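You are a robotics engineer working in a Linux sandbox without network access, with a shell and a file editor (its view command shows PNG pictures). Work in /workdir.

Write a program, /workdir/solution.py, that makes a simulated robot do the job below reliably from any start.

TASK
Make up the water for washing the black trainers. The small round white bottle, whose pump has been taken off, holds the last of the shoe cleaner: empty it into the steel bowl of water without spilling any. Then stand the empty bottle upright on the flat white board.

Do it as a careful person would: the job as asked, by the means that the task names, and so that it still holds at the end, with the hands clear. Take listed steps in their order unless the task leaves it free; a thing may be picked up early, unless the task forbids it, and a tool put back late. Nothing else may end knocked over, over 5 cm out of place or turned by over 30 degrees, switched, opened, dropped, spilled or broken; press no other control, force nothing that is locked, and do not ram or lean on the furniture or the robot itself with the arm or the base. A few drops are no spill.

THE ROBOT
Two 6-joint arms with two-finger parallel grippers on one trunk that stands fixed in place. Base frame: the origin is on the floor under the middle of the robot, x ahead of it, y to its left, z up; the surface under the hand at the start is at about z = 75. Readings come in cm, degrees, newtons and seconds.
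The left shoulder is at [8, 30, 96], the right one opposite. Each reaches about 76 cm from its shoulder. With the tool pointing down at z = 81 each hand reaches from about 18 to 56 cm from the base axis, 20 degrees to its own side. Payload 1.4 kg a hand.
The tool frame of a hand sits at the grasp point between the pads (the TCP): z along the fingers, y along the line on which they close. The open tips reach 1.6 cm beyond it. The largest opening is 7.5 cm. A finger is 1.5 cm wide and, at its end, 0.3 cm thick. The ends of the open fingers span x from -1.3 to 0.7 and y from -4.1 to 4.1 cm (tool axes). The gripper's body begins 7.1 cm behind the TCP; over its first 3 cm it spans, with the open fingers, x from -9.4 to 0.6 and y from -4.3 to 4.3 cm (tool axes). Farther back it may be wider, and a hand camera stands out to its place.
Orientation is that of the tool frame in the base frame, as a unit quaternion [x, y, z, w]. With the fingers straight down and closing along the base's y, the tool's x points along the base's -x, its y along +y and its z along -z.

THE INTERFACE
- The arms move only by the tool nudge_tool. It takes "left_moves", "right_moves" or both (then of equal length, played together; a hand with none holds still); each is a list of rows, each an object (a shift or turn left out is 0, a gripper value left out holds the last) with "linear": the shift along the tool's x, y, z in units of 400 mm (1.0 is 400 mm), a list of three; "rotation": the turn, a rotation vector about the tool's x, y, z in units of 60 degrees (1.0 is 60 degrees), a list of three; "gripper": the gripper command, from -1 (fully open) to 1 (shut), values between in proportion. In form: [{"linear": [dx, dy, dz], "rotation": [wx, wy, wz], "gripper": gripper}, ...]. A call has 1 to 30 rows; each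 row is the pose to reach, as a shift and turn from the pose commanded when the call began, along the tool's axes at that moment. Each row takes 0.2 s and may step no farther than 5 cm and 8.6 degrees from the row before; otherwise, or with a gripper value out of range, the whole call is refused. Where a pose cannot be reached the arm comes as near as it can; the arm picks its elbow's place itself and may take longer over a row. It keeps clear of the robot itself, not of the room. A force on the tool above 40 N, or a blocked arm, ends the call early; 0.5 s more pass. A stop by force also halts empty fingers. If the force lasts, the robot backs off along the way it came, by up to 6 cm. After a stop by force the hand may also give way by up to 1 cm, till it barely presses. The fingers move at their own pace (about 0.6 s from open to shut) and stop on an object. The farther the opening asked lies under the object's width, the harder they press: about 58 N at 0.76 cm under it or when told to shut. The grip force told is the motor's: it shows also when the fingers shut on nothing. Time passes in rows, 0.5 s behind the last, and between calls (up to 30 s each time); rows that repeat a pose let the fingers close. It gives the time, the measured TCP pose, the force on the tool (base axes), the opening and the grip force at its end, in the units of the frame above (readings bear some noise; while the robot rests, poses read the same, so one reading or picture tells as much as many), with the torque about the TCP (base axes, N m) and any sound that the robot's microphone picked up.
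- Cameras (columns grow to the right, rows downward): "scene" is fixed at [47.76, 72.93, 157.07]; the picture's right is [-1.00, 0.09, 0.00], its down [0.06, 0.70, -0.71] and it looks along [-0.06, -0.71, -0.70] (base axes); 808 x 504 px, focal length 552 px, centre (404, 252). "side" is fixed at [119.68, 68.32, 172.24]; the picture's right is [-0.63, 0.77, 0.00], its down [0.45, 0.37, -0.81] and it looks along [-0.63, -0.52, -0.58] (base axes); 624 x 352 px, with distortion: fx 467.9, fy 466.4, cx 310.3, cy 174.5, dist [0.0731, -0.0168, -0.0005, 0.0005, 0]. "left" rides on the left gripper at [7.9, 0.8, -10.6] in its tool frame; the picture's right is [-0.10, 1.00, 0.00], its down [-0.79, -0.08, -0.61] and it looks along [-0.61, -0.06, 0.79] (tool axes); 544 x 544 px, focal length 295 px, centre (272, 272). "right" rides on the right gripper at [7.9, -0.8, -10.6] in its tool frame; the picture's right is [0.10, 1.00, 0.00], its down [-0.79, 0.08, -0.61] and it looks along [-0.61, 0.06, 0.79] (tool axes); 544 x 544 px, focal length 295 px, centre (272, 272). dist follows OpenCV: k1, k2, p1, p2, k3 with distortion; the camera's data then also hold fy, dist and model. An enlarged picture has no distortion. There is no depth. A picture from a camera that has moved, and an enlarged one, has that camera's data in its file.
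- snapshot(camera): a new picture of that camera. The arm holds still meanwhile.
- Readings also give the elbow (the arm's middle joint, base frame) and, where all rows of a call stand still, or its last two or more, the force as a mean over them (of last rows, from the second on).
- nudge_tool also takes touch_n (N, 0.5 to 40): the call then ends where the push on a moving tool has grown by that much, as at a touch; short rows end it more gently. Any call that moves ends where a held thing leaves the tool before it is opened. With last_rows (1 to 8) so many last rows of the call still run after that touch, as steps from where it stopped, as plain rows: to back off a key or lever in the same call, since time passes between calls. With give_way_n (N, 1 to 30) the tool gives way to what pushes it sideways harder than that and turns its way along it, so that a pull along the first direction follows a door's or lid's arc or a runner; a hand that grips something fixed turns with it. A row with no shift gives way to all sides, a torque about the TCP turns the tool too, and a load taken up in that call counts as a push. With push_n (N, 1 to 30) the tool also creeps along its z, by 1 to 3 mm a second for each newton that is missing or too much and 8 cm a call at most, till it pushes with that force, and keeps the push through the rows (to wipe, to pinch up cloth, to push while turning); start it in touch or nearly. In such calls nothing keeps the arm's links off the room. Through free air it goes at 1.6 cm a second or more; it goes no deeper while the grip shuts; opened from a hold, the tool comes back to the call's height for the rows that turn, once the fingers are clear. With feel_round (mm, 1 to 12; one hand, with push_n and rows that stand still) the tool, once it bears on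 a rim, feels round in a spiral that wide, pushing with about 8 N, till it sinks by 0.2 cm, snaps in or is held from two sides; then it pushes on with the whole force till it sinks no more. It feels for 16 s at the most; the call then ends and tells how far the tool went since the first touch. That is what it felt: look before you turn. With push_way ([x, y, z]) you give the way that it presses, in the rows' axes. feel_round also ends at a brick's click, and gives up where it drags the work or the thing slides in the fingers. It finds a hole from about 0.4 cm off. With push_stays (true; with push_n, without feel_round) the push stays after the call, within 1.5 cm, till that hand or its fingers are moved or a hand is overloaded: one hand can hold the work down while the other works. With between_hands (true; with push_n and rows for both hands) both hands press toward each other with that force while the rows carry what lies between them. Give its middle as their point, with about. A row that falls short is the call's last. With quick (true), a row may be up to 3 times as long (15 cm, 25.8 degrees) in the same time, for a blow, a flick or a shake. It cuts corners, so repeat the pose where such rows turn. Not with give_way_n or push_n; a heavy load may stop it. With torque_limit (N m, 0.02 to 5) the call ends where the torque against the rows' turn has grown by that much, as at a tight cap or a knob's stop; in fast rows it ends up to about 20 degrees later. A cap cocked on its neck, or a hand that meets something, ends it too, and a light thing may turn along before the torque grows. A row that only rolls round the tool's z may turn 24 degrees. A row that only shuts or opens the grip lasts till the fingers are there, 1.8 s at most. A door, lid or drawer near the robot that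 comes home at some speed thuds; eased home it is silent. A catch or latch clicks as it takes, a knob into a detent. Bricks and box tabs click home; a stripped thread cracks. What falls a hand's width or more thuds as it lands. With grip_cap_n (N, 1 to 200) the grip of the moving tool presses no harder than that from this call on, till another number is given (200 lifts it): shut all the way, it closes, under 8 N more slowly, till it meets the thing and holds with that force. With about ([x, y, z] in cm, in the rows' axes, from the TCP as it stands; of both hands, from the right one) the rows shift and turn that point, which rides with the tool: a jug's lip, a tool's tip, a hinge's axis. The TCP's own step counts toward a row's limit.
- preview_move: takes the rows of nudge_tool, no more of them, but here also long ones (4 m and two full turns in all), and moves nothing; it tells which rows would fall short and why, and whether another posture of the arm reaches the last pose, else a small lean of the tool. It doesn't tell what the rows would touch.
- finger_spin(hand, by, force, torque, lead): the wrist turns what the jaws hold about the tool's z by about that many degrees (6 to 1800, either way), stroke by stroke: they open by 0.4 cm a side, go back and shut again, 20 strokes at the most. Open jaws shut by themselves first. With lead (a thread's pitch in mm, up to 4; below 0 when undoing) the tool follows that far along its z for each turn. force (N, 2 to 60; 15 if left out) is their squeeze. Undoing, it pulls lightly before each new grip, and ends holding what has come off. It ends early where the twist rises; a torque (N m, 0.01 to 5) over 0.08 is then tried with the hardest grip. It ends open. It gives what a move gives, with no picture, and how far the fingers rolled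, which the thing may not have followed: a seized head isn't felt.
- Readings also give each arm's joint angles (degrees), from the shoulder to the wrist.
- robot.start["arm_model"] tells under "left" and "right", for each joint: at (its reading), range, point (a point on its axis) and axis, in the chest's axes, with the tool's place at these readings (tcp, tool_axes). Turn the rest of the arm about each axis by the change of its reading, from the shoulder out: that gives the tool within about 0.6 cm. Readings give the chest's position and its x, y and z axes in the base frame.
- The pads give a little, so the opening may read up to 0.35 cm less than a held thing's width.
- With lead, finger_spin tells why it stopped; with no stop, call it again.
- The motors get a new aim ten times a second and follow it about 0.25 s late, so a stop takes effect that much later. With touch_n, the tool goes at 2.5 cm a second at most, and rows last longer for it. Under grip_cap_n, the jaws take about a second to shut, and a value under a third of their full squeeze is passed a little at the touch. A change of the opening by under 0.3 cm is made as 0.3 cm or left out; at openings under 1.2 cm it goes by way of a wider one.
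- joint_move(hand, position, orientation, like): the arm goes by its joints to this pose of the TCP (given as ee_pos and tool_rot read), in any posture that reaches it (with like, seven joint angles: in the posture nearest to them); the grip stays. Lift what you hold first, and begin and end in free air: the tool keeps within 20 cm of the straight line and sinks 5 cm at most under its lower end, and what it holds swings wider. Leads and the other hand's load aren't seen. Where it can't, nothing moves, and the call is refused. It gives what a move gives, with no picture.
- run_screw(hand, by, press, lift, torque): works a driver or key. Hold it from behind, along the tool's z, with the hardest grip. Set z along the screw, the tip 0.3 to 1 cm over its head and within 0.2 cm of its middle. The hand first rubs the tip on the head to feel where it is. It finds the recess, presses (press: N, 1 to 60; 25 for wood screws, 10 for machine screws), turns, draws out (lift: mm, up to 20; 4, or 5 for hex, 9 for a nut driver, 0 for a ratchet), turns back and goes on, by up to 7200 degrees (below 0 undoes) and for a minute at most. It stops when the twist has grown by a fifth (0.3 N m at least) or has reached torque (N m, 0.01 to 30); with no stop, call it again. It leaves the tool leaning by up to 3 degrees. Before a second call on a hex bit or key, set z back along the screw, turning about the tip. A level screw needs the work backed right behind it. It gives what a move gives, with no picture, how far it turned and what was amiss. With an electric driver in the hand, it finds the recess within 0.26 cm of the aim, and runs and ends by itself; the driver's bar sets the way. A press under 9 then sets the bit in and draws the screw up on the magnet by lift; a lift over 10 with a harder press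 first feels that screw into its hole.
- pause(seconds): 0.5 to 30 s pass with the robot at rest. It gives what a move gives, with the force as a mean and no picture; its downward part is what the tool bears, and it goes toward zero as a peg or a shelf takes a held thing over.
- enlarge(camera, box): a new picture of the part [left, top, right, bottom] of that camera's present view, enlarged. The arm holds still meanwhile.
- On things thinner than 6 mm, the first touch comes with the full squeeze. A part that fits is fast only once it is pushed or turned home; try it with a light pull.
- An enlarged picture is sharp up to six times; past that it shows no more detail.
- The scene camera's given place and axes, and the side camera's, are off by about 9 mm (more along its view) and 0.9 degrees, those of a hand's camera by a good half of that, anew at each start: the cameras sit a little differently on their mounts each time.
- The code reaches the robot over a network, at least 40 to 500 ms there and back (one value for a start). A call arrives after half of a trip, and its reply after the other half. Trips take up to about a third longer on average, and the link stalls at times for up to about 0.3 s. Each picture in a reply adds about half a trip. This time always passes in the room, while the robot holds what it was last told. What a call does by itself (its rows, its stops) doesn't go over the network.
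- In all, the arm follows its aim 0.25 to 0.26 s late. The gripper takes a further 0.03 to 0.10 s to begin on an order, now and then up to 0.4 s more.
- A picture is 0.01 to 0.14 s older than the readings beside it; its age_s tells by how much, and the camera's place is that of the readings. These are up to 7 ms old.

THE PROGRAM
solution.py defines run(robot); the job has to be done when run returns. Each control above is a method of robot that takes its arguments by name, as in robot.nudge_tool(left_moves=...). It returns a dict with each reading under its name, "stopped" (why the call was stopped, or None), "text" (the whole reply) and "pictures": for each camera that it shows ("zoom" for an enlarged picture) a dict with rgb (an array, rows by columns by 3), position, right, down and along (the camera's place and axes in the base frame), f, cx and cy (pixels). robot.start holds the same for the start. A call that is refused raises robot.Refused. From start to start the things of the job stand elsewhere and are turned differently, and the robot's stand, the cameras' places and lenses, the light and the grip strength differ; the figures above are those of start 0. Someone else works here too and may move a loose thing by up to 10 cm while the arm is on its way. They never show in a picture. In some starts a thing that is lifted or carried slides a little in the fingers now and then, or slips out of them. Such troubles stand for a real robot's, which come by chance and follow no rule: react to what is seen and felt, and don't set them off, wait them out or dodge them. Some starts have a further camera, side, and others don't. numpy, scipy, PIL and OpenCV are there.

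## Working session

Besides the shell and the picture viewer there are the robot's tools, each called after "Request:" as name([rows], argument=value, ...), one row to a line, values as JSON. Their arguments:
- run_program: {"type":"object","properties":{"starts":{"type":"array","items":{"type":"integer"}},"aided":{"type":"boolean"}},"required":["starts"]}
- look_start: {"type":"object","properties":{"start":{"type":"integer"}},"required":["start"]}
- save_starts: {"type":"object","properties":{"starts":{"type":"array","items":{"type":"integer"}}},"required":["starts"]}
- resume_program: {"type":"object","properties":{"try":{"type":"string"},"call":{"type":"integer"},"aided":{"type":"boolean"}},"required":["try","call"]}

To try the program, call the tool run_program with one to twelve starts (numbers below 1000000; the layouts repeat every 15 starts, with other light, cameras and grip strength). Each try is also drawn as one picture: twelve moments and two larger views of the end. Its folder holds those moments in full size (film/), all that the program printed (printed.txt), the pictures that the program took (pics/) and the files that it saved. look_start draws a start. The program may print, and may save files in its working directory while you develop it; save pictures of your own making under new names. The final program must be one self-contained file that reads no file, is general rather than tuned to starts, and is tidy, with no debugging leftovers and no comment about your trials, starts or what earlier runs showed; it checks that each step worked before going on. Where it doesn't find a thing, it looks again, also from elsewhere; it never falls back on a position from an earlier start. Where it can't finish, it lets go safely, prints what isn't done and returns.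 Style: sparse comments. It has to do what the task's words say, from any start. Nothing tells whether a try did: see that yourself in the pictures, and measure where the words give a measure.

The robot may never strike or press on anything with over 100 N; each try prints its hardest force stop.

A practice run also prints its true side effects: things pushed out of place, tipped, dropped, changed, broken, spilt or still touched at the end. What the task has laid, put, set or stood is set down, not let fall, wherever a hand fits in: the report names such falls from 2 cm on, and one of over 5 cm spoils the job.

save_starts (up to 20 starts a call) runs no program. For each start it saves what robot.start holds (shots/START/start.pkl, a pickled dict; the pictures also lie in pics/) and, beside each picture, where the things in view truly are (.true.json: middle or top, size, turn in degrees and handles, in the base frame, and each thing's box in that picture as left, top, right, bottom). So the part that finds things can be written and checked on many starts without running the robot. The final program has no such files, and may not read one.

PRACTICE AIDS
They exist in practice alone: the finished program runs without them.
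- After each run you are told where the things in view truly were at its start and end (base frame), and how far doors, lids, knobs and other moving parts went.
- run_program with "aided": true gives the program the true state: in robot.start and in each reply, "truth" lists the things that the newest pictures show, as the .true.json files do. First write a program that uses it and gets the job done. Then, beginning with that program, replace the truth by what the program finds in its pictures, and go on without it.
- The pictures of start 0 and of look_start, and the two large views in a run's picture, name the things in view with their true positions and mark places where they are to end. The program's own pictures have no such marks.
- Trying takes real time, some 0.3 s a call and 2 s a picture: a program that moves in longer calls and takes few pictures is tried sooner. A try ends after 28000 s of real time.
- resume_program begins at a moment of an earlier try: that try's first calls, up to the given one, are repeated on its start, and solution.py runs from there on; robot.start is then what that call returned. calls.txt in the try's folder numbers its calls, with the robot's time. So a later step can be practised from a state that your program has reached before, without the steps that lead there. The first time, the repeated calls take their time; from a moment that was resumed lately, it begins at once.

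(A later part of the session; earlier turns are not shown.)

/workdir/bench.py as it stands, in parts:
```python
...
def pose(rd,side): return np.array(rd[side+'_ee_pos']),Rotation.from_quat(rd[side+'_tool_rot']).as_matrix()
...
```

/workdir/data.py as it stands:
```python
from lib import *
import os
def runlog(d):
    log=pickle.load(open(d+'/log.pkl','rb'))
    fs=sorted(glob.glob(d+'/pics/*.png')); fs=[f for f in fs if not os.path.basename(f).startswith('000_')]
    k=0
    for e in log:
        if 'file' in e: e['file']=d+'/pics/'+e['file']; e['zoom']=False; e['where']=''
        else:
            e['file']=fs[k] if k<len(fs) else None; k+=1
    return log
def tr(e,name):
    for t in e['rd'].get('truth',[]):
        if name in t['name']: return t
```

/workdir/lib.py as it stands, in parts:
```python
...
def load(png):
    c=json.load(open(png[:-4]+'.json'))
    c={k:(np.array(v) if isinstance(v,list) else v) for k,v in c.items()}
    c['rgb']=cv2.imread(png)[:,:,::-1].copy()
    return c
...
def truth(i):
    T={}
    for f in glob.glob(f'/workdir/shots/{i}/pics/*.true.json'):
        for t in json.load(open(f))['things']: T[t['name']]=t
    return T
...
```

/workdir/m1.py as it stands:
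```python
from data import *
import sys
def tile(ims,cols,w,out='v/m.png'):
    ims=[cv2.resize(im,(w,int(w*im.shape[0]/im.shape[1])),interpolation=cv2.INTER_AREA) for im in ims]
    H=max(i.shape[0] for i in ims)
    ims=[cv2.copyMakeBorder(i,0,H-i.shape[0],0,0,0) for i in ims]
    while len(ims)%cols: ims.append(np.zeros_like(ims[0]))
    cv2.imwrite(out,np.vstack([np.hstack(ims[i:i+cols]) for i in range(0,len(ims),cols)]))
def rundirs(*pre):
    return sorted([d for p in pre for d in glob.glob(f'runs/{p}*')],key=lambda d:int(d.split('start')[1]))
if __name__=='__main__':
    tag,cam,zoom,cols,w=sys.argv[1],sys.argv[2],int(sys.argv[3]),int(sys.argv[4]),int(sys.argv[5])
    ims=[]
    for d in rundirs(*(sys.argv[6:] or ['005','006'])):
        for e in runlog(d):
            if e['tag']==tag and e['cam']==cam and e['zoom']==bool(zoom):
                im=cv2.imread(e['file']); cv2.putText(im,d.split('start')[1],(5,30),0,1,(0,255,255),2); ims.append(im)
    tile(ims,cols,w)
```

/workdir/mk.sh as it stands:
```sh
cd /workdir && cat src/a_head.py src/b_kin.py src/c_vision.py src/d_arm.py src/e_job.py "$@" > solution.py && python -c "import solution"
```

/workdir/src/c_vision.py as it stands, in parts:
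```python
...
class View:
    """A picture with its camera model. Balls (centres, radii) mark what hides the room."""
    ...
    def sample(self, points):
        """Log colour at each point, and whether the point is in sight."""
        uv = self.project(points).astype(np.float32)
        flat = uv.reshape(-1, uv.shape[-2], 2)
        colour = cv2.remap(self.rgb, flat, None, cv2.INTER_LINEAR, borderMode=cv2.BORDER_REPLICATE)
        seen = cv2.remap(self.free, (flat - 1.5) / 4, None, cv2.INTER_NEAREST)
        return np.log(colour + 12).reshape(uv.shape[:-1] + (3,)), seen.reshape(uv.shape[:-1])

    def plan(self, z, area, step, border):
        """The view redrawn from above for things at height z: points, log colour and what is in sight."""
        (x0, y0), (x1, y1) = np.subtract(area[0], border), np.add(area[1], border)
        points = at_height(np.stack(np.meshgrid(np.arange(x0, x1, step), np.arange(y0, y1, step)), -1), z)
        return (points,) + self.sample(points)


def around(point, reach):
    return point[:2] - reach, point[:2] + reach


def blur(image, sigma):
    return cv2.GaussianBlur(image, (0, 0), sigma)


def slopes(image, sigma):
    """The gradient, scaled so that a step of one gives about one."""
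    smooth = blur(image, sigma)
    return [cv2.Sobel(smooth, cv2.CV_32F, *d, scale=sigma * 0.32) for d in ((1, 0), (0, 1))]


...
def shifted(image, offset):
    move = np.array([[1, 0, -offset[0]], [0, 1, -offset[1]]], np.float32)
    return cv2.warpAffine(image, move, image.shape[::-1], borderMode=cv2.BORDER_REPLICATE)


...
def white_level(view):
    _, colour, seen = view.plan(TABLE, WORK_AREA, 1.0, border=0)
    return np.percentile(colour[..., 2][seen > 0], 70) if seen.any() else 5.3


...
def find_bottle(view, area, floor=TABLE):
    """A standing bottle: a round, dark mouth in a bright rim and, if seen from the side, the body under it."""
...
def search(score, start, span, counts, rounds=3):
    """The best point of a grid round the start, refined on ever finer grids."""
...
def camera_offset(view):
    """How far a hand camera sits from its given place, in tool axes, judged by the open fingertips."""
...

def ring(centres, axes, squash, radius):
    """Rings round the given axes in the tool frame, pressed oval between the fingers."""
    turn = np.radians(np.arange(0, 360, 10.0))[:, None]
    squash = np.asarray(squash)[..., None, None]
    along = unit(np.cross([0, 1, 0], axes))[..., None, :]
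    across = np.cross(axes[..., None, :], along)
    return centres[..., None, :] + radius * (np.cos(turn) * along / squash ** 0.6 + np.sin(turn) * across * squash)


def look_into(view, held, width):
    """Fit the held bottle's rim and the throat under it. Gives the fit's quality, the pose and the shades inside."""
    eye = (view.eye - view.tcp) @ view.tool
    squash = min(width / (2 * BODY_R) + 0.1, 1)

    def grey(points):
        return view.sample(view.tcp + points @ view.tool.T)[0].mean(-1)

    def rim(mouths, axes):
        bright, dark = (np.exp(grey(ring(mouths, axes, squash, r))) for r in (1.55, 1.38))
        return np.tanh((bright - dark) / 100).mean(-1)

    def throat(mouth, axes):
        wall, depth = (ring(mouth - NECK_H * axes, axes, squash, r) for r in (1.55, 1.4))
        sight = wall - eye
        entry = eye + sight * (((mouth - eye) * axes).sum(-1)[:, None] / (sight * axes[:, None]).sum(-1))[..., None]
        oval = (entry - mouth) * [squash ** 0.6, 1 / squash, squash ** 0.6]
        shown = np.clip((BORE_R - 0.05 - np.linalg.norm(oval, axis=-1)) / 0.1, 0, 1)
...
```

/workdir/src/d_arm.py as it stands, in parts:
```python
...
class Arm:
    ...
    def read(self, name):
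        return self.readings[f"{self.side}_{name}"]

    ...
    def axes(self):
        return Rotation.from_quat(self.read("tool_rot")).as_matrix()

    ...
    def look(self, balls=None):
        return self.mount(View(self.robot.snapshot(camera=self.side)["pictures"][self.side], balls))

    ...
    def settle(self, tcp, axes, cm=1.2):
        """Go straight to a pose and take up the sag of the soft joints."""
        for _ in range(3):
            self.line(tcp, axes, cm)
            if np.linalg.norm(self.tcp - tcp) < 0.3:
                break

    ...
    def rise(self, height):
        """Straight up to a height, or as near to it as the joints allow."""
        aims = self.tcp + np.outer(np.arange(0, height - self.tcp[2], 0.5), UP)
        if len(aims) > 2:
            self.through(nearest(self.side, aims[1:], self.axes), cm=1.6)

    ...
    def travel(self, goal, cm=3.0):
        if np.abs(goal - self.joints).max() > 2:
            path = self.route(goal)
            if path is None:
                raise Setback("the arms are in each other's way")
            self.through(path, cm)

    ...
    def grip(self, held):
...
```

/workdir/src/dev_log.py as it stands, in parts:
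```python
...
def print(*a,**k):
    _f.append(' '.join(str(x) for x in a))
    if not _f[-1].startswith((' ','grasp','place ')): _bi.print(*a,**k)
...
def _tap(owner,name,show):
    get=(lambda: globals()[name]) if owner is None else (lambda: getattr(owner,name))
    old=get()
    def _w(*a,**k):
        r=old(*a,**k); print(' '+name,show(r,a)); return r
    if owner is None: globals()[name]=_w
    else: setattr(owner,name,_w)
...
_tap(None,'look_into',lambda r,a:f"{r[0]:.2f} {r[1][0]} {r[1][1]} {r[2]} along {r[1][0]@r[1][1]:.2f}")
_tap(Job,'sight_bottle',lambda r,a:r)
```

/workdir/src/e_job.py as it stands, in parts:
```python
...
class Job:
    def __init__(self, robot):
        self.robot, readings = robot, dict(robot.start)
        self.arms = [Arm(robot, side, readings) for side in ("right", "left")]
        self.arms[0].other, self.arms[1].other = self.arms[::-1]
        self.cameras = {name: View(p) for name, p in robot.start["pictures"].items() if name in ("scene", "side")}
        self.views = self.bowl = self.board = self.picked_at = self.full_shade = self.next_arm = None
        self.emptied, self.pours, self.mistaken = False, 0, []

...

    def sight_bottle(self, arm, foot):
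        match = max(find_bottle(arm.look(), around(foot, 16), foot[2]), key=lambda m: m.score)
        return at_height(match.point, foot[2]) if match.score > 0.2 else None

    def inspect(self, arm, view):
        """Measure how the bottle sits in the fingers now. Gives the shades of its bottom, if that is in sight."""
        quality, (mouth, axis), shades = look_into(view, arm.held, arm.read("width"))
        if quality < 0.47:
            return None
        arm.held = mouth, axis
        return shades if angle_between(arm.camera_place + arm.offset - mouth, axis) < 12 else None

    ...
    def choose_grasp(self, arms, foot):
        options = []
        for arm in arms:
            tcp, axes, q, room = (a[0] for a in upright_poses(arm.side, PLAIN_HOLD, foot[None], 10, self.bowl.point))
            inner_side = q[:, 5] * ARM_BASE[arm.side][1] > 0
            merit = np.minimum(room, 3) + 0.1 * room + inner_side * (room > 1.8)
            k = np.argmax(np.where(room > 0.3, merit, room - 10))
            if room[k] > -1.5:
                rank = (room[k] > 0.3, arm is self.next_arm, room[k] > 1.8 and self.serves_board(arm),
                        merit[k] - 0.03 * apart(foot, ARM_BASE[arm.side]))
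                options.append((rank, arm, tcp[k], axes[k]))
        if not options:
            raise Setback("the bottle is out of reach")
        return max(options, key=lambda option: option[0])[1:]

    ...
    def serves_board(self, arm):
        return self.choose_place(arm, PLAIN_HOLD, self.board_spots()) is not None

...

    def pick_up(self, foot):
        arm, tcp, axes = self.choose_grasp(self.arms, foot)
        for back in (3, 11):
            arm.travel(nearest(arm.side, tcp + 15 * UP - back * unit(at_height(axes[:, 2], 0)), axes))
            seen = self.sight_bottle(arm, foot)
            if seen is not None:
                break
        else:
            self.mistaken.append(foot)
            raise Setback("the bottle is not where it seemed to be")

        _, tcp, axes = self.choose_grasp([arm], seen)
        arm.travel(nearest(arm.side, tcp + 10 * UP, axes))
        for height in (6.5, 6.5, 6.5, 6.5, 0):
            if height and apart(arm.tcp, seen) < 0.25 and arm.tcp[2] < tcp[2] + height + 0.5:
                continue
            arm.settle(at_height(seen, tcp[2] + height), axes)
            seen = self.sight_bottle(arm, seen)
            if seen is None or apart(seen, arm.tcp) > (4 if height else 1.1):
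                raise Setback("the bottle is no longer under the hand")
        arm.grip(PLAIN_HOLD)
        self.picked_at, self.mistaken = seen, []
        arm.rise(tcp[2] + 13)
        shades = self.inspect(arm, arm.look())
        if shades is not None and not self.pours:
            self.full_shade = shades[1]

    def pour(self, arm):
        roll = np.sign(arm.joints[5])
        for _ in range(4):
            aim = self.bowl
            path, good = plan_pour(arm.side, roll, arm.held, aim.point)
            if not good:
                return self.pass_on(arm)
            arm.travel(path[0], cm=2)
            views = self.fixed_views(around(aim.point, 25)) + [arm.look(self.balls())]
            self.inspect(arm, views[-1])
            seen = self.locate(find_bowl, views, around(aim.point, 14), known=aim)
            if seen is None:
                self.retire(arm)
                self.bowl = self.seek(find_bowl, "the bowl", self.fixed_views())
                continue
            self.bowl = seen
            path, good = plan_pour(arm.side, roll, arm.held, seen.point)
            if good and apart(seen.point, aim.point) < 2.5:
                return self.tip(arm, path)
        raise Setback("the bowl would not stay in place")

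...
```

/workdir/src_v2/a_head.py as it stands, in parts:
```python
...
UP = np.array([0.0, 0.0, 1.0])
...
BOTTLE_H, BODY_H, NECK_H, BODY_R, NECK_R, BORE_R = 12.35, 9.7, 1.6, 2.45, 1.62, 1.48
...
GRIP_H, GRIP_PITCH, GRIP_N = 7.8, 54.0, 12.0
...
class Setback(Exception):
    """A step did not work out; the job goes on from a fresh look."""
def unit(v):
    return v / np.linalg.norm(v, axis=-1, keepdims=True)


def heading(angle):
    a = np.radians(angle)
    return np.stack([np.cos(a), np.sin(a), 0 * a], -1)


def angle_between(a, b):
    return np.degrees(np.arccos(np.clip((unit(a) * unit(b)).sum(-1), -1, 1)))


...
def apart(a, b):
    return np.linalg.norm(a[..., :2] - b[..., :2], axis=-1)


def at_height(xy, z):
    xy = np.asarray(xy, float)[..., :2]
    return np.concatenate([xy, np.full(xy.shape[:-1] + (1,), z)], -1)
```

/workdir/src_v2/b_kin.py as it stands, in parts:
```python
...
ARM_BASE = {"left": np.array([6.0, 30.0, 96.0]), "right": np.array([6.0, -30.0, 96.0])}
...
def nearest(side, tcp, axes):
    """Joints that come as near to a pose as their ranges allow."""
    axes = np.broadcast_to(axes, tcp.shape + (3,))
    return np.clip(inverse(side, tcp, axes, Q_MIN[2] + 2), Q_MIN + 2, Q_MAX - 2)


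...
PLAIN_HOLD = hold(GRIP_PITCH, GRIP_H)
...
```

View /workdir/v/m.png

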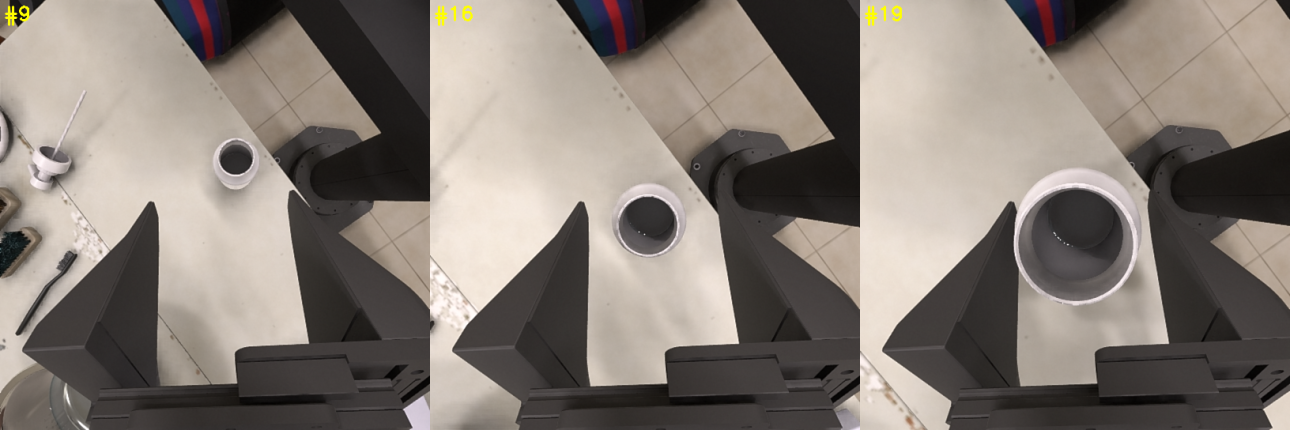

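```bash
cd /workdir; cat > b_rad.py <<'E'
from bench import *
import glob
def ringscore(view,area,floor,radii):
    step=0.12
    points, colour, seen = view.plan(floor + BOTTLE_H, area, step, border=2)
    gx, gy = slopes(colour.mean(-1), 1.0)
    size = np.hypot(gx, gy) + 1e-6
    bright = cv2.dilate(colour[..., 2], np.ones((5, 5))) - white_level(view)
    strength = np.minimum(size / 0.06, 1) * np.clip(2.5 + bright / 0.4, 0, 1)
    out=[]
    for r in radii:
        score = 0
        for spoke in heading(np.arange(0, 360, 18.0))[:, :2]:
            edge = strength * np.maximum((gx * spoke[0] + gy * spoke[1]) / size, 0) ** 12
            score += shifted(edge, spoke * r / step) / 20
        out.append((blur(score, 0.8) * seen).max())
    return np.array(out)
R=np.arange(1.0,1.75,0.06); print(R)
for d in ['runs/012_start1032','runs/012_start1062','runs/012_start1049','runs/011_start1003','runs/011_start1001','runs/012_start1029','runs/012_start1034']:
    L=[e for e in runlog(d) if e.get('where','').endswith('sight_bottle')]
    for e in L[:4]:
        t,a=pose(e['rd'],e['cam']); v=View(load(e['file']))
        v.tool=a; v.tcp=t
        off,q=camera_offset(v); v.eye=v.eye+a@off
        print(d[-4:],f"{t[2]:.0f}",off,f"{q:.2f}",(100*ringscore(v,around(t,6),75,R)).astype(int))
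E
python b_rad.py
```

```text
[1.   1.06 1.12 1.18 1.24 1.3  1.36 1.42 1.48 1.54 1.6  1.66 1.72]
1032 98 [-0.22 -0.43  1.07] 0.72 [40 43 47 52 60 72 80 86 89 92 93 93 90]
1032 89 [0.49 0.02 0.06] 0.52 [39 43 47 51 54 56 58 62 66 70 77 85 90]
1032 89 [ 0.66  0.13 -0.3 ] 0.51 [42 44 46 48 51 54 57 59 61 65 70 80 87]
1032 83 [-0.27 -0.41  1.23] 0.49 [50 50 49 50 52 55 62 71 77 82 87 89 89]
1062 99 [ 0.   -0.28  0.4 ] 0.47 [33 36 40 49 65 79 88 93 94 95 94 92 86]
1062 89 [ 0.15 -0.22  0.16] 0.44 [51 55 59 63 68 76 82 88 91 93 93 91 83]
1062 89 [ 0.75  0.15 -0.74] 0.45 [48 50 54 58 61 64 70 78 84 89 91 93 91]
1062 89 [ 0.72  0.13 -0.69] 0.47 [45 48 52 56 59 65 73 80 86 89 92 93 92]
1049 98 [-0.27  0.28  0.3 ] 0.82 [48 52 58 66 74 79 82 83 86 89 90 88 80]
1049 89 [-0.25  0.34  0.32] 0.83 [43 50 59 70 77 82 85 88 87 88 86 81 68]
1049 89 [-0.27  0.36  0.3 ] 0.82 [38 41 47 61 74 82 87 89 90 88 84 76 64]
1049 83 [-0.3   0.36  0.47] 0.55 [48 57 67 75 82 86 86 84 78 81 79 74 63]
1003 98 [ 0.93 -0.3  -0.2 ] 0.72 [36 39 43 49 63 78 87 92 94 95 95 94 90]
1003 89 [ 1.   -0.28 -0.23] 0.76 [57 62 65 69 73 78 83 86 88 90 90 89 83]
1003 89 [ 0.97 -0.28 -0.2 ] 0.77 [46 48 57 68 77 84 88 91 92 92 91 88 81]
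1003 83 [ 0.96 -0.24 -0.23] 0.76 [55 61 64 70 76 82 85 87 86 87 85 80 69]
1001 98 [-0.22  0.09  0.12] 0.76 [45 52 60 69 77 83 87 90 91 92 91 88 79]
1001 89 [-0.31  0.06  0.12] 0.80 [46 45 51 65 78 86 91 93 93 93 91 85 74]
1001 89 [-0.31  0.06  0.09] 0.81 [47 42 48 61 75 84 90 93 94 93 89 82 70]
1001 83 [-0.35  0.    0.28] 0.60 [45 59 74 84 89 92 92 92 91 88 81 70 55]
1029 98 [-0.35 -0.09  0.25] 0.78 [50 48 52 61 71 79 85 89 91 92 93 91 85]
1029 89 [-0.4  -0.09  0.24] 0.83 [44 43 44 62 77 87 93 95 94 92 87 77 62]
1029 83 [-0.37 -0.06  0.24] 0.82 [56 72 83 90 93 94 94 93 90 84 72 57 46]
1029 98 [-0.84  0.26 -0.39] 0.77 [36 38 41 44 52 70 82 90 93 94 94 93 87]
1034 98 [ 0.93 -0.13 -1.26] 0.73 [33 36 41 52 69 82 89 93 94 94 92 86 75]
1034 89 [ 0.96 -0.11 -1.26] 0.74 [39 46 56 69 79 85 88 90 91 91 88 82 70]
1034 89 [ 0.96 -0.11 -1.26] 0.73 [37 41 47 60 72 82 88 91 92 90 86 79 66]
1034 82 [ 0.81 -0.09 -1.16] 0.61 [44 55 69 80 85 89 91 91 91 89 85 77 64]
```

```bash
cd /workdir; python - <<'E'
s=open('src/c_vision.py').read()
a=s.index('def ring(')
s=s[:a]+'''def ring(centres, axes, squash, radius):
    """Rings round the given axes, pressed oval along y."""
    turn = np.radians(np.arange(0, 360, 10.0))[:, None]
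    along = unit(np.cross([0, 1, 0], axes))[..., None, :]
    across = np.cross(axes[..., None, :], along)
    return centres[..., None, :] + radius * (np.cos(turn) * along / squash ** 0.6 + np.sin(turn) * across * squash)


def sight_standing(view, foot):
    """The foot of the standing bottle from close by, where the size of its rim also tells its height; or None."""
    def rim(mouths):
        outside, top, inside = (np.exp(view.sample(ring(mouths, UP, 1, r))[0].mean(-1)) for r in (1.72, 1.55, 1.38))
        return (np.tanh((top - inside) / 100) + np.tanh(np.minimum(top - outside, 20) / 50)).mean(-1)

    matches = [m for rise in (-1.5, 0, 1.5, 3) for m in find_bottle(view, around(foot, 16), foot[2] + rise)]
    match = max(matches, key=lambda m: m.score)
    if match.score < 0.2:
        return None
    sight = match.point - view.eye
    frame = np.array([[1, 0, 0], [0, 1, 0], sight / sight[2]])
    start = match.point + (foot[2] + BOTTLE_H + 0.5 - match.point[2]) * frame[2]
    best, _ = search(lambda p: rim(start + p @ frame), [0, 0, 0], [0.4, 0.4, 2.5], [11, 11, 17])
    return start + best @ frame - BOTTLE_H * UP


'''+s[s.index('def look_into('):]
open('src/c_vision.py','w').write(s)
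E
cat > b_st.py <<'E'
from bench import *
import glob,re,sys
for d in sorted(sum((glob.glob(f'runs/{p}_*') for p in sys.argv[1:]),[])):
    log=runlog(d); best={}
    L=[]
    for e in log:
        if e['cam'] not in('left','right'): continue
        if e.get('where','')=='pick_up': break
        L.append(e)
    out=[]
    for e in L[:7]:
        t,a=pose(e['rd'],e['cam']); v=View(load(e['file'])); v.tool=a; v.tcp=t
        off,q=camera_offset(v)
        if q>best.get(e['cam'],(0,0.6))[1]: best[e['cam']]=off,q
        v.eye=v.eye+a@best.get(e['cam'],(np.zeros(3),0))[0]
        if not e.get('where','').endswith('sight_bottle'): continue
        f=sight_standing(v,at_height(t,75)); side=e['cam']
        out.append(f"z{t[2]:.0f}:"+('None' if f is None else f"{f[2]-75:+.1f}/{apart(f,t):.1f}"))
        tz=t[2]
    m=re.search(r'(?:inspect|look_into) \S+ \[([^]]*)\] \[([^]]*)\]',open(d+'/trace.txt').read())
    al=np.array(m[1].split(),float)@np.array(m[2].split(),float) if m else np.nan
    print(d[-4:],side[0],*out,f'| by in-hand {al-(87.35-tz):+.1f}')
E
python b_st.py 011 012 010
```

```text
rt30 r z97:+2.7/3.7 z89:+2.0/0.9 z89:+1.6/0.1 z83:+1.1/0.4 | by in-hand +0.3
rt33 r z97:+1.6/2.4 z89:+0.6/0.7 z89:+0.7/0.1 z83:+0.1/0.3 | by in-hand -0.8
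rt41 r z98:+2.7/2.8 z89:+1.6/0.4 z89:+1.6/0.1 z82:+1.1/0.4 | by in-hand +0.2
rt42 r z97:+2.1/3.4 z90:+1.1/0.4 z89:+1.1/0.1 z83:+0.6/0.1 | by in-hand -0.3
rt43 r z97:+2.4/2.2 z89:+1.2/1.1 z89:+1.4/0.1 z83:+0.8/1.1 | by in-hand +0.3
rt44 r z97:+2.8/4.7 z89:+1.5/0.4 z89:+1.4/0.1 z83:+1.0/0.5 | by in-hand +0.1
rt45 r z97:+2.9/4.9 z90:+2.0/0.7 z89:+1.7/0.4 z89:+1.8/0.1 z89:+1.7/0.1 | by in-hand +7.1
rt54 r z98:+2.0/3.9 z90:+1.0/0.4 z89:+1.0/0.2 z83:+0.6/0.3 | by in-hand -0.2
rt57 r z97:+1.8/3.8 z89:+1.0/0.3 z89:+1.0/0.0 z83:+0.5/0.2 | by in-hand -1.6
rt59 r z97:+2.6/3.6 z89:+1.4/0.6 z89:+1.5/0.2 z83:+1.0/0.5 | by in-hand +0.4
rt60 r z97:+3.0/5.0 z89:+1.6/1.0 z89:+1.7/0.4 z89:+1.6/0.3 z89:+1.7/0.2 | by in-hand +6.9
rt69 r z98:+2.2/3.7 z89:+1.0/0.4 z90:+1.0/0.1 z83:+0.6/0.2 | by in-hand -0.0
1001 r z98:+2.4/3.8 z89:+1.5/0.7 z89:+1.5/0.1 z83:+0.9/0.2 | by in-hand +0.3
1002 r z97:+2.1/3.1 z89:+1.0/0.3 z83:+0.5/0.0 | by in-hand -0.3
1003 r z98:+2.6/3.1 z89:+1.4/1.0 z89:+1.5/0.2 z83:+0.8/1.0 | by in-hand -0.6
1004 r z97:+2.8/4.2 z89:+1.6/0.5 z89:+1.6/0.3 z83:+1.1/0.6 | by in-hand -0.3
1005 r z97:+2.8/5.2 z89:+1.9/1.1 z89:+1.7/0.2 z89:+1.9/0.2 | by in-hand +6.8
1006 r z98:+2.3/3.9 z89:+1.1/0.5 z89:+1.1/0.2 z83:+0.7/0.4 | by in-hand -0.0
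1007 r z97:+1.7/4.8 z89:+1.0/0.4 z89:+1.0/0.2 z83:+0.5/0.2 | by in-hand -0.3
1008 r z97:+1.3/2.3 z90:+0.6/0.7 z89:+0.6/0.2 z83:+0.1/0.2 | by in-hand -0.6
1009 r z98:+2.1/3.7 z89:+1.4/0.4 z89:+1.3/0.2 z83:+1.1/0.3 | by in-hand +0.4
1010 r z97:+1.8/3.7 z89:+0.9/0.5 z89:+0.9/0.2 z83:+0.5/0.1 | by in-hand -0.3
1011 r z97:+2.0/4.5 z89:+1.2/0.5 z89:+1.2/0.0 z83:+0.7/0.1 | by in-hand +0.0
1012 r z97:+1.8/3.3 z89:+1.0/0.7 z89:+1.1/0.0 z83:+0.5/0.3 | by in-hand -0.3
1020 l z98:+2.5/3.2 z89:+1.8/0.3 z83:+1.2/0.1 | by in-hand +0.6
1029 r z98:+2.0/3.6 z89:+1.0/0.3 z83:+0.5/0.4 | by in-hand -0.2
1032 l z98:+3.2/5.1 z89:+2.0/0.4 z89:+2.1/0.3 z83:+1.6/0.3 z98:+3.2/5.0 | by in-hand +nan
1034 l z98:+2.5/1.0 z89:+1.6/0.7 z89:+1.6/0.1 z82:+1.0/0.3 | by in-hand +0.1
1035 l z98:+2.3/3.5 z89:+1.6/0.3 z89:+1.6/0.1 z83:+1.1/0.1 | by in-hand +0.5
1044 r z98:+1.9/3.6 z89:+1.0/0.4 z90:+1.0/0.1 z83:+0.6/0.3 | by in-hand -0.1
1047 r z97:+2.1/4.2 z89:+1.1/0.3 z89:+1.1/0.2 z83:+0.6/0.1 | by in-hand -0.3
1049 l z98:+2.1/5.3 z89:+1.4/0.7 z89:+1.4/0.1 z83:+0.9/0.3 | by in-hand -0.0
1050 l z98:+2.5/3.0 z90:+1.6/0.2 z83:+1.2/0.2 | by in-hand +0.6
1059 r z98:+2.1/1.5 z89:+1.1/0.5 z90:+1.1/0.2 z83:+0.9/0.3 | by in-hand -0.0
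1062 l z99:+3.3/2.7 z89:+2.1/0.5 z89:+2.2/0.3 z89:+2.2/0.3 z83:+1.7/0.4 | by in-hand +0.9
1064 l z98:+2.3/1.5 z89:+1.6/0.6 z90:+1.6/0.3 z83:+1.0/0.4 | by in-hand +0.1
```

```bash
cd /workdir; python - <<'E'
def sub(f,a,b):
    s=open(f).read(); assert s.count(a)==1,(f,a,s.count(a)); open(f,'w').write(s.replace(a,b))
V='src/c_vision.py'; J='src/e_job.py'
sub(V,"for r in (1.72, 1.55, 1.38))","for r in (1.86, 1.68, 1.5))")
sub(V,"for rise in (-1.5, 0, 1.5, 3) for m","for rise in (0, 1.5, 3) for m")
sub(V,"(foot[2] + BOTTLE_H + 0.5 - match.point[2])","(foot[2] + BOTTLE_H - match.point[2])")
sub(V,"[0.4, 0.4, 2.5], [11, 11, 17]","[0.4, 0.4, 1.8], [11, 11, 13]")
sub(J,'''    def sight_bottle(self, arm, foot):
        match = max(find_bottle(arm.look(), around(foot, 16), foot[2]), key=lambda m: m.score)
        return at_height(match.point, foot[2]) if match.score > 0.2 else None

''','')
sub(J,"self.emptied, self.pours, self.mistaken = False, 0, []","self.emptied, self.pours, self.mistaken, self.tried = False, 0, [], []")
sub(J,'''            merit = np.minimum(room, 3) + 0.1 * room + inner_side * (room > 1.8)
''','''            tried = [way for who, way in self.tried if who is arm]
            merit = np.minimum(room, 3) + 0.1 * room + inner_side * (room > 1.8)
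            merit -= 0.8 * sum(angle_between(axes[..., 2], way) < 15 for way in tried)
''')
sub(J,'''                rank = (room[k] > 0.3, arm is self.next_arm, room[k] > 1.8 and self.serves_board(arm),
                        merit[k] - 0.03 * apart(foot, ARM_BASE[arm.side]))
''','''                rank = (room[k] > 0.3, -(len(tried) // 2), arm is self.next_arm,
                        room[k] > 1.8 and self.serves_board(arm), merit[k] - 0.03 * apart(foot, ARM_BASE[arm.side]))
''')
s=open(J).read()
a=s.index("    def pick_up(self, foot):"); b=s.index("    def pour(self, arm):")
s=s[:a]+'''    def pick_up(self, foot):
        arm, tcp, axes = self.choose_grasp(self.arms, foot)
        try:
            seen = self.spot_from_above(arm, foot, tcp, axes)
            _, tcp, axes = self.choose_grasp([arm], at_height(seen, foot[2]))
            arm.travel(nearest(arm.side, tcp + 10 * UP, axes))
            self.picked_at = self.close_in(arm, at_height(seen, foot[2]), axes)
            arm.grip(PLAIN_HOLD)
        except Setback:
            self.tried.append((arm, axes[:, 2]))
            raise
        self.mistaken, self.tried = [], []
        arm.rise(tcp[2] + 13)
        shades = self.inspect(arm, arm.look())
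        if shades is not None and not self.pours:
            self.full_shade = shades[1]

    def spot_from_above(self, arm, foot, tcp, axes):
        for back in (3, 11):
            arm.travel(nearest(arm.side, tcp + 15 * UP - back * unit(at_height(axes[:, 2], 0)), axes))
            seen = sight_standing(arm.look(), foot)
            if seen is not None:
                return seen
        self.mistaken.append(foot)
        raise Setback("the bottle is not where it seemed to be")

    def close_in(self, arm, foot, axes):
        """Centre the open fingers over the bottle, then lower them round it. Gives the place of its foot."""
        seen = foot
        for above in (6.5, 6.5, 6.5, 6.5, 0):
            aim = seen + (GRIP_H + above) * UP
            if above and apart(arm.tcp, aim) < 0.25 and arm.tcp[2] < aim[2] + 1:
                continue
            arm.settle(aim, axes)
            seen = sight_standing(arm.look(), at_height(seen, foot[2]))
            if seen is None or apart(seen, arm.tcp) > (4 if above else 1.1):
                raise Setback("the bottle is no longer under the hand")
            seen[2] = np.clip(seen[2], foot[2] - 0.8, foot[2] + 1.2)
        return at_height(seen, foot[2])

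'''+s[b:]
open(J,'w').write(s)
sub('src/dev_log.py',"_tap(Job,'sight_bottle',lambda r,a:r)","_tap(None,'sight_standing',lambda r,a:r)")
E
sed -i "s/endswith('sight_bottle')/endswith(('sight_bottle','spot_from_above','close_in'))/; s/L\[:7\]/L[:9]/" b_st.py; python b_st.py 011 012 | cut -c1-120; sh mk.sh src/dev_log.py
```

```text
1001 r z98:+0.6/4.1 z89:+0.3/0.8 z89:+0.4/0.1 z83:+0.3/0.3 | by in-hand +0.3
1002 r z97:+0.3/3.3 z89:-0.2/0.3 z83:-0.2/0.1 | by in-hand -0.3
1003 r z98:+0.8/3.2 z89:+0.1/1.0 z89:+0.3/0.3 z83:+0.1/1.0 | by in-hand -0.6
1004 r z97:+1.1/4.5 z89:+0.4/0.5 z89:+0.4/0.3 z83:+0.4/0.6 | by in-hand -0.3
1005 r z97:+1.1/5.6 z89:+0.8/1.1 z89:+0.6/0.2 z89:+0.7/0.2 z83:+0.5/0.7 | by in-hand +0.5
1006 r z98:+0.5/4.2 z89:-0.1/0.5 z89:-0.1/0.2 z83:+0.0/0.4 | by in-hand -0.0
1007 r z97:-0.1/5.2 z89:-0.2/0.4 z89:-0.2/0.2 z83:-0.2/0.2 | by in-hand -0.3
1008 r z97:-0.6/2.4 z90:-0.6/0.8 z89:-0.6/0.2 z83:-0.7/0.2 | by in-hand -0.6
1009 r z98:+0.4/4.0 z89:+0.2/0.4 z89:+0.2/0.2 z83:+0.5/0.3 | by in-hand +0.4
1010 r z97:+0.1/4.0 z89:-0.3/0.5 z89:-0.3/0.2 z83:-0.2/0.1 | by in-hand -0.3
1011 r z97:+0.1/4.9 z89:-0.0/0.5 z89:+0.0/0.1 z83:+0.0/0.2 | by in-hand +0.0
1012 r z97:+0.0/3.5 z89:-0.2/0.7 z89:-0.1/0.0 z83:-0.1/0.3 | by in-hand -0.3
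1020 l z98:+0.6/3.5 z89:+0.6/0.3 z83:+0.5/0.2 | by in-hand +0.6
1029 r z98:+0.2/3.9 z89:-0.2/0.3 z83:-0.1/0.4 | by in-hand -0.2
1032 l z98:+1.5/5.5 z89:+1.0/0.5 z89:+1.1/0.4 z83:+1.0/0.4 z98:+1.5/5.4 z89:+1.0/0.5 z89:+1.1/0.3 | by in-hand +nan
1034 l z98:+0.5/1.0 z89:+0.3/0.8 z89:+0.3/0.2 z82:+0.3/0.3 | by in-hand +0.1
1035 l z98:+0.4/3.8 z89:+0.4/0.3 z89:+0.4/0.1 z83:+0.4/0.1 | by in-hand +0.5
1044 r z98:+0.1/3.9 z89:-0.2/0.4 z90:-0.2/0.1 z83:-0.0/0.3 | by in-hand -0.1
1047 r z97:+0.3/4.5 z89:-0.2/0.3 z89:-0.1/0.3 z83:-0.1/0.2 | by in-hand -0.3
1049 l z98:+0.2/5.8 z89:+0.2/0.8 z89:+0.3/0.2 z83:+0.3/0.4 | by in-hand -0.0
1050 l z98:+0.6/3.2 z90:+0.4/0.2 z83:+0.5/0.2 | by in-hand +0.6
1059 r z98:+0.2/1.6 z89:-0.2/0.4 z90:-0.2/0.2 z83:+0.1/0.3 | by in-hand -0.0
1062 l z99:+1.4/2.9 z89:+1.0/0.5 z89:+1.1/0.4 z89:+1.1/0.4 z83:+1.0/0.4 | by in-hand +0.9
1064 l z98:+0.4/1.6 z89:+0.4/0.7 z90:+0.3/0.3 z83:+0.3/0.5 | by in-hand +0.1
```

```bash
cd /workdir; python - <<'E'
def sub(f,a,b):
    s=open(f).read(); assert s.count(a)==1,(f,a,s.count(a)); open(f,'w').write(s.replace(a,b))
J='src/e_job.py'
sub(J,'''        for above in (6.5, 6.5, 6.5, 6.5, 0):
            aim = seen + (GRIP_H + above) * UP
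            if above and apart(arm.tcp, aim) < 0.25 and arm.tcp[2] < aim[2] + 1:
''','''        for above, within in [(6.5, 0.25)] * 4 + [(0, 0.5)] * 2:
            aim = seen + (GRIP_H + above) * UP
            if apart(arm.tcp, aim) < within and arm.tcp[2] < aim[2] + 1.5:
''')
sub(J,"(4 if above else 1.1)","(4 if above else 1.4)")
E
sh mk.sh src/dev_log.py; cat > chk.py <<'E'
from bench import *
import glob,re,sys
for d in sorted(sum((glob.glob(f'runs/{p}_*') for p in sys.argv[1:]),[])):
    n=int(d.split('start')[1]); T={k.split()[-1]:np.array(v['centre']) for k,v in truth(n%15).items()}
    try: tr=open(d+'/trace.txt').read()
    except: continue
    m=re.search(r'grip n=1 p=\[([^]]*)\]',tr)
    e=apart(np.array(m[1].split(','),float),T['bottle']) if m else np.nan
    cams=sorted(x['cam'] for x in runlog(d) if x['n']==0)
    if not e<1.8 or 'side' not in cams: print(d,round(float(e),1),cams)
E
python chk.py 006 007 008 010 011 012
```

```text
runs/006_start0 nan ['left', 'right', 'scene', 'side']
runs/006_start1 nan ['left', 'right', 'scene', 'side']
runs/006_start10 nan ['left', 'right', 'scene', 'side']
runs/006_start11 nan ['left', 'right', 'scene', 'side']
runs/006_start12 nan ['left', 'right', 'scene', 'side']
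runs/006_start13 nan ['left', 'right', 'scene', 'side']
runs/006_start14 nan ['left', 'right', 'scene', 'side']
runs/006_start2 nan ['left', 'right', 'scene', 'side']
runs/006_start3 nan ['left', 'right', 'scene', 'side']
runs/006_start6 nan ['left', 'right', 'scene', 'side']
runs/006_start7 nan ['left', 'right', 'scene', 'side']
runs/006_start8 nan ['left', 'right', 'scene', 'side']
runs/007_start14 nan ['left', 'right', 'scene', 'side']
runs/007_start19 nan ['left', 'right', 'scene', 'side']
runs/012_start1032 nan ['left', 'right', 'scene', 'side']
```

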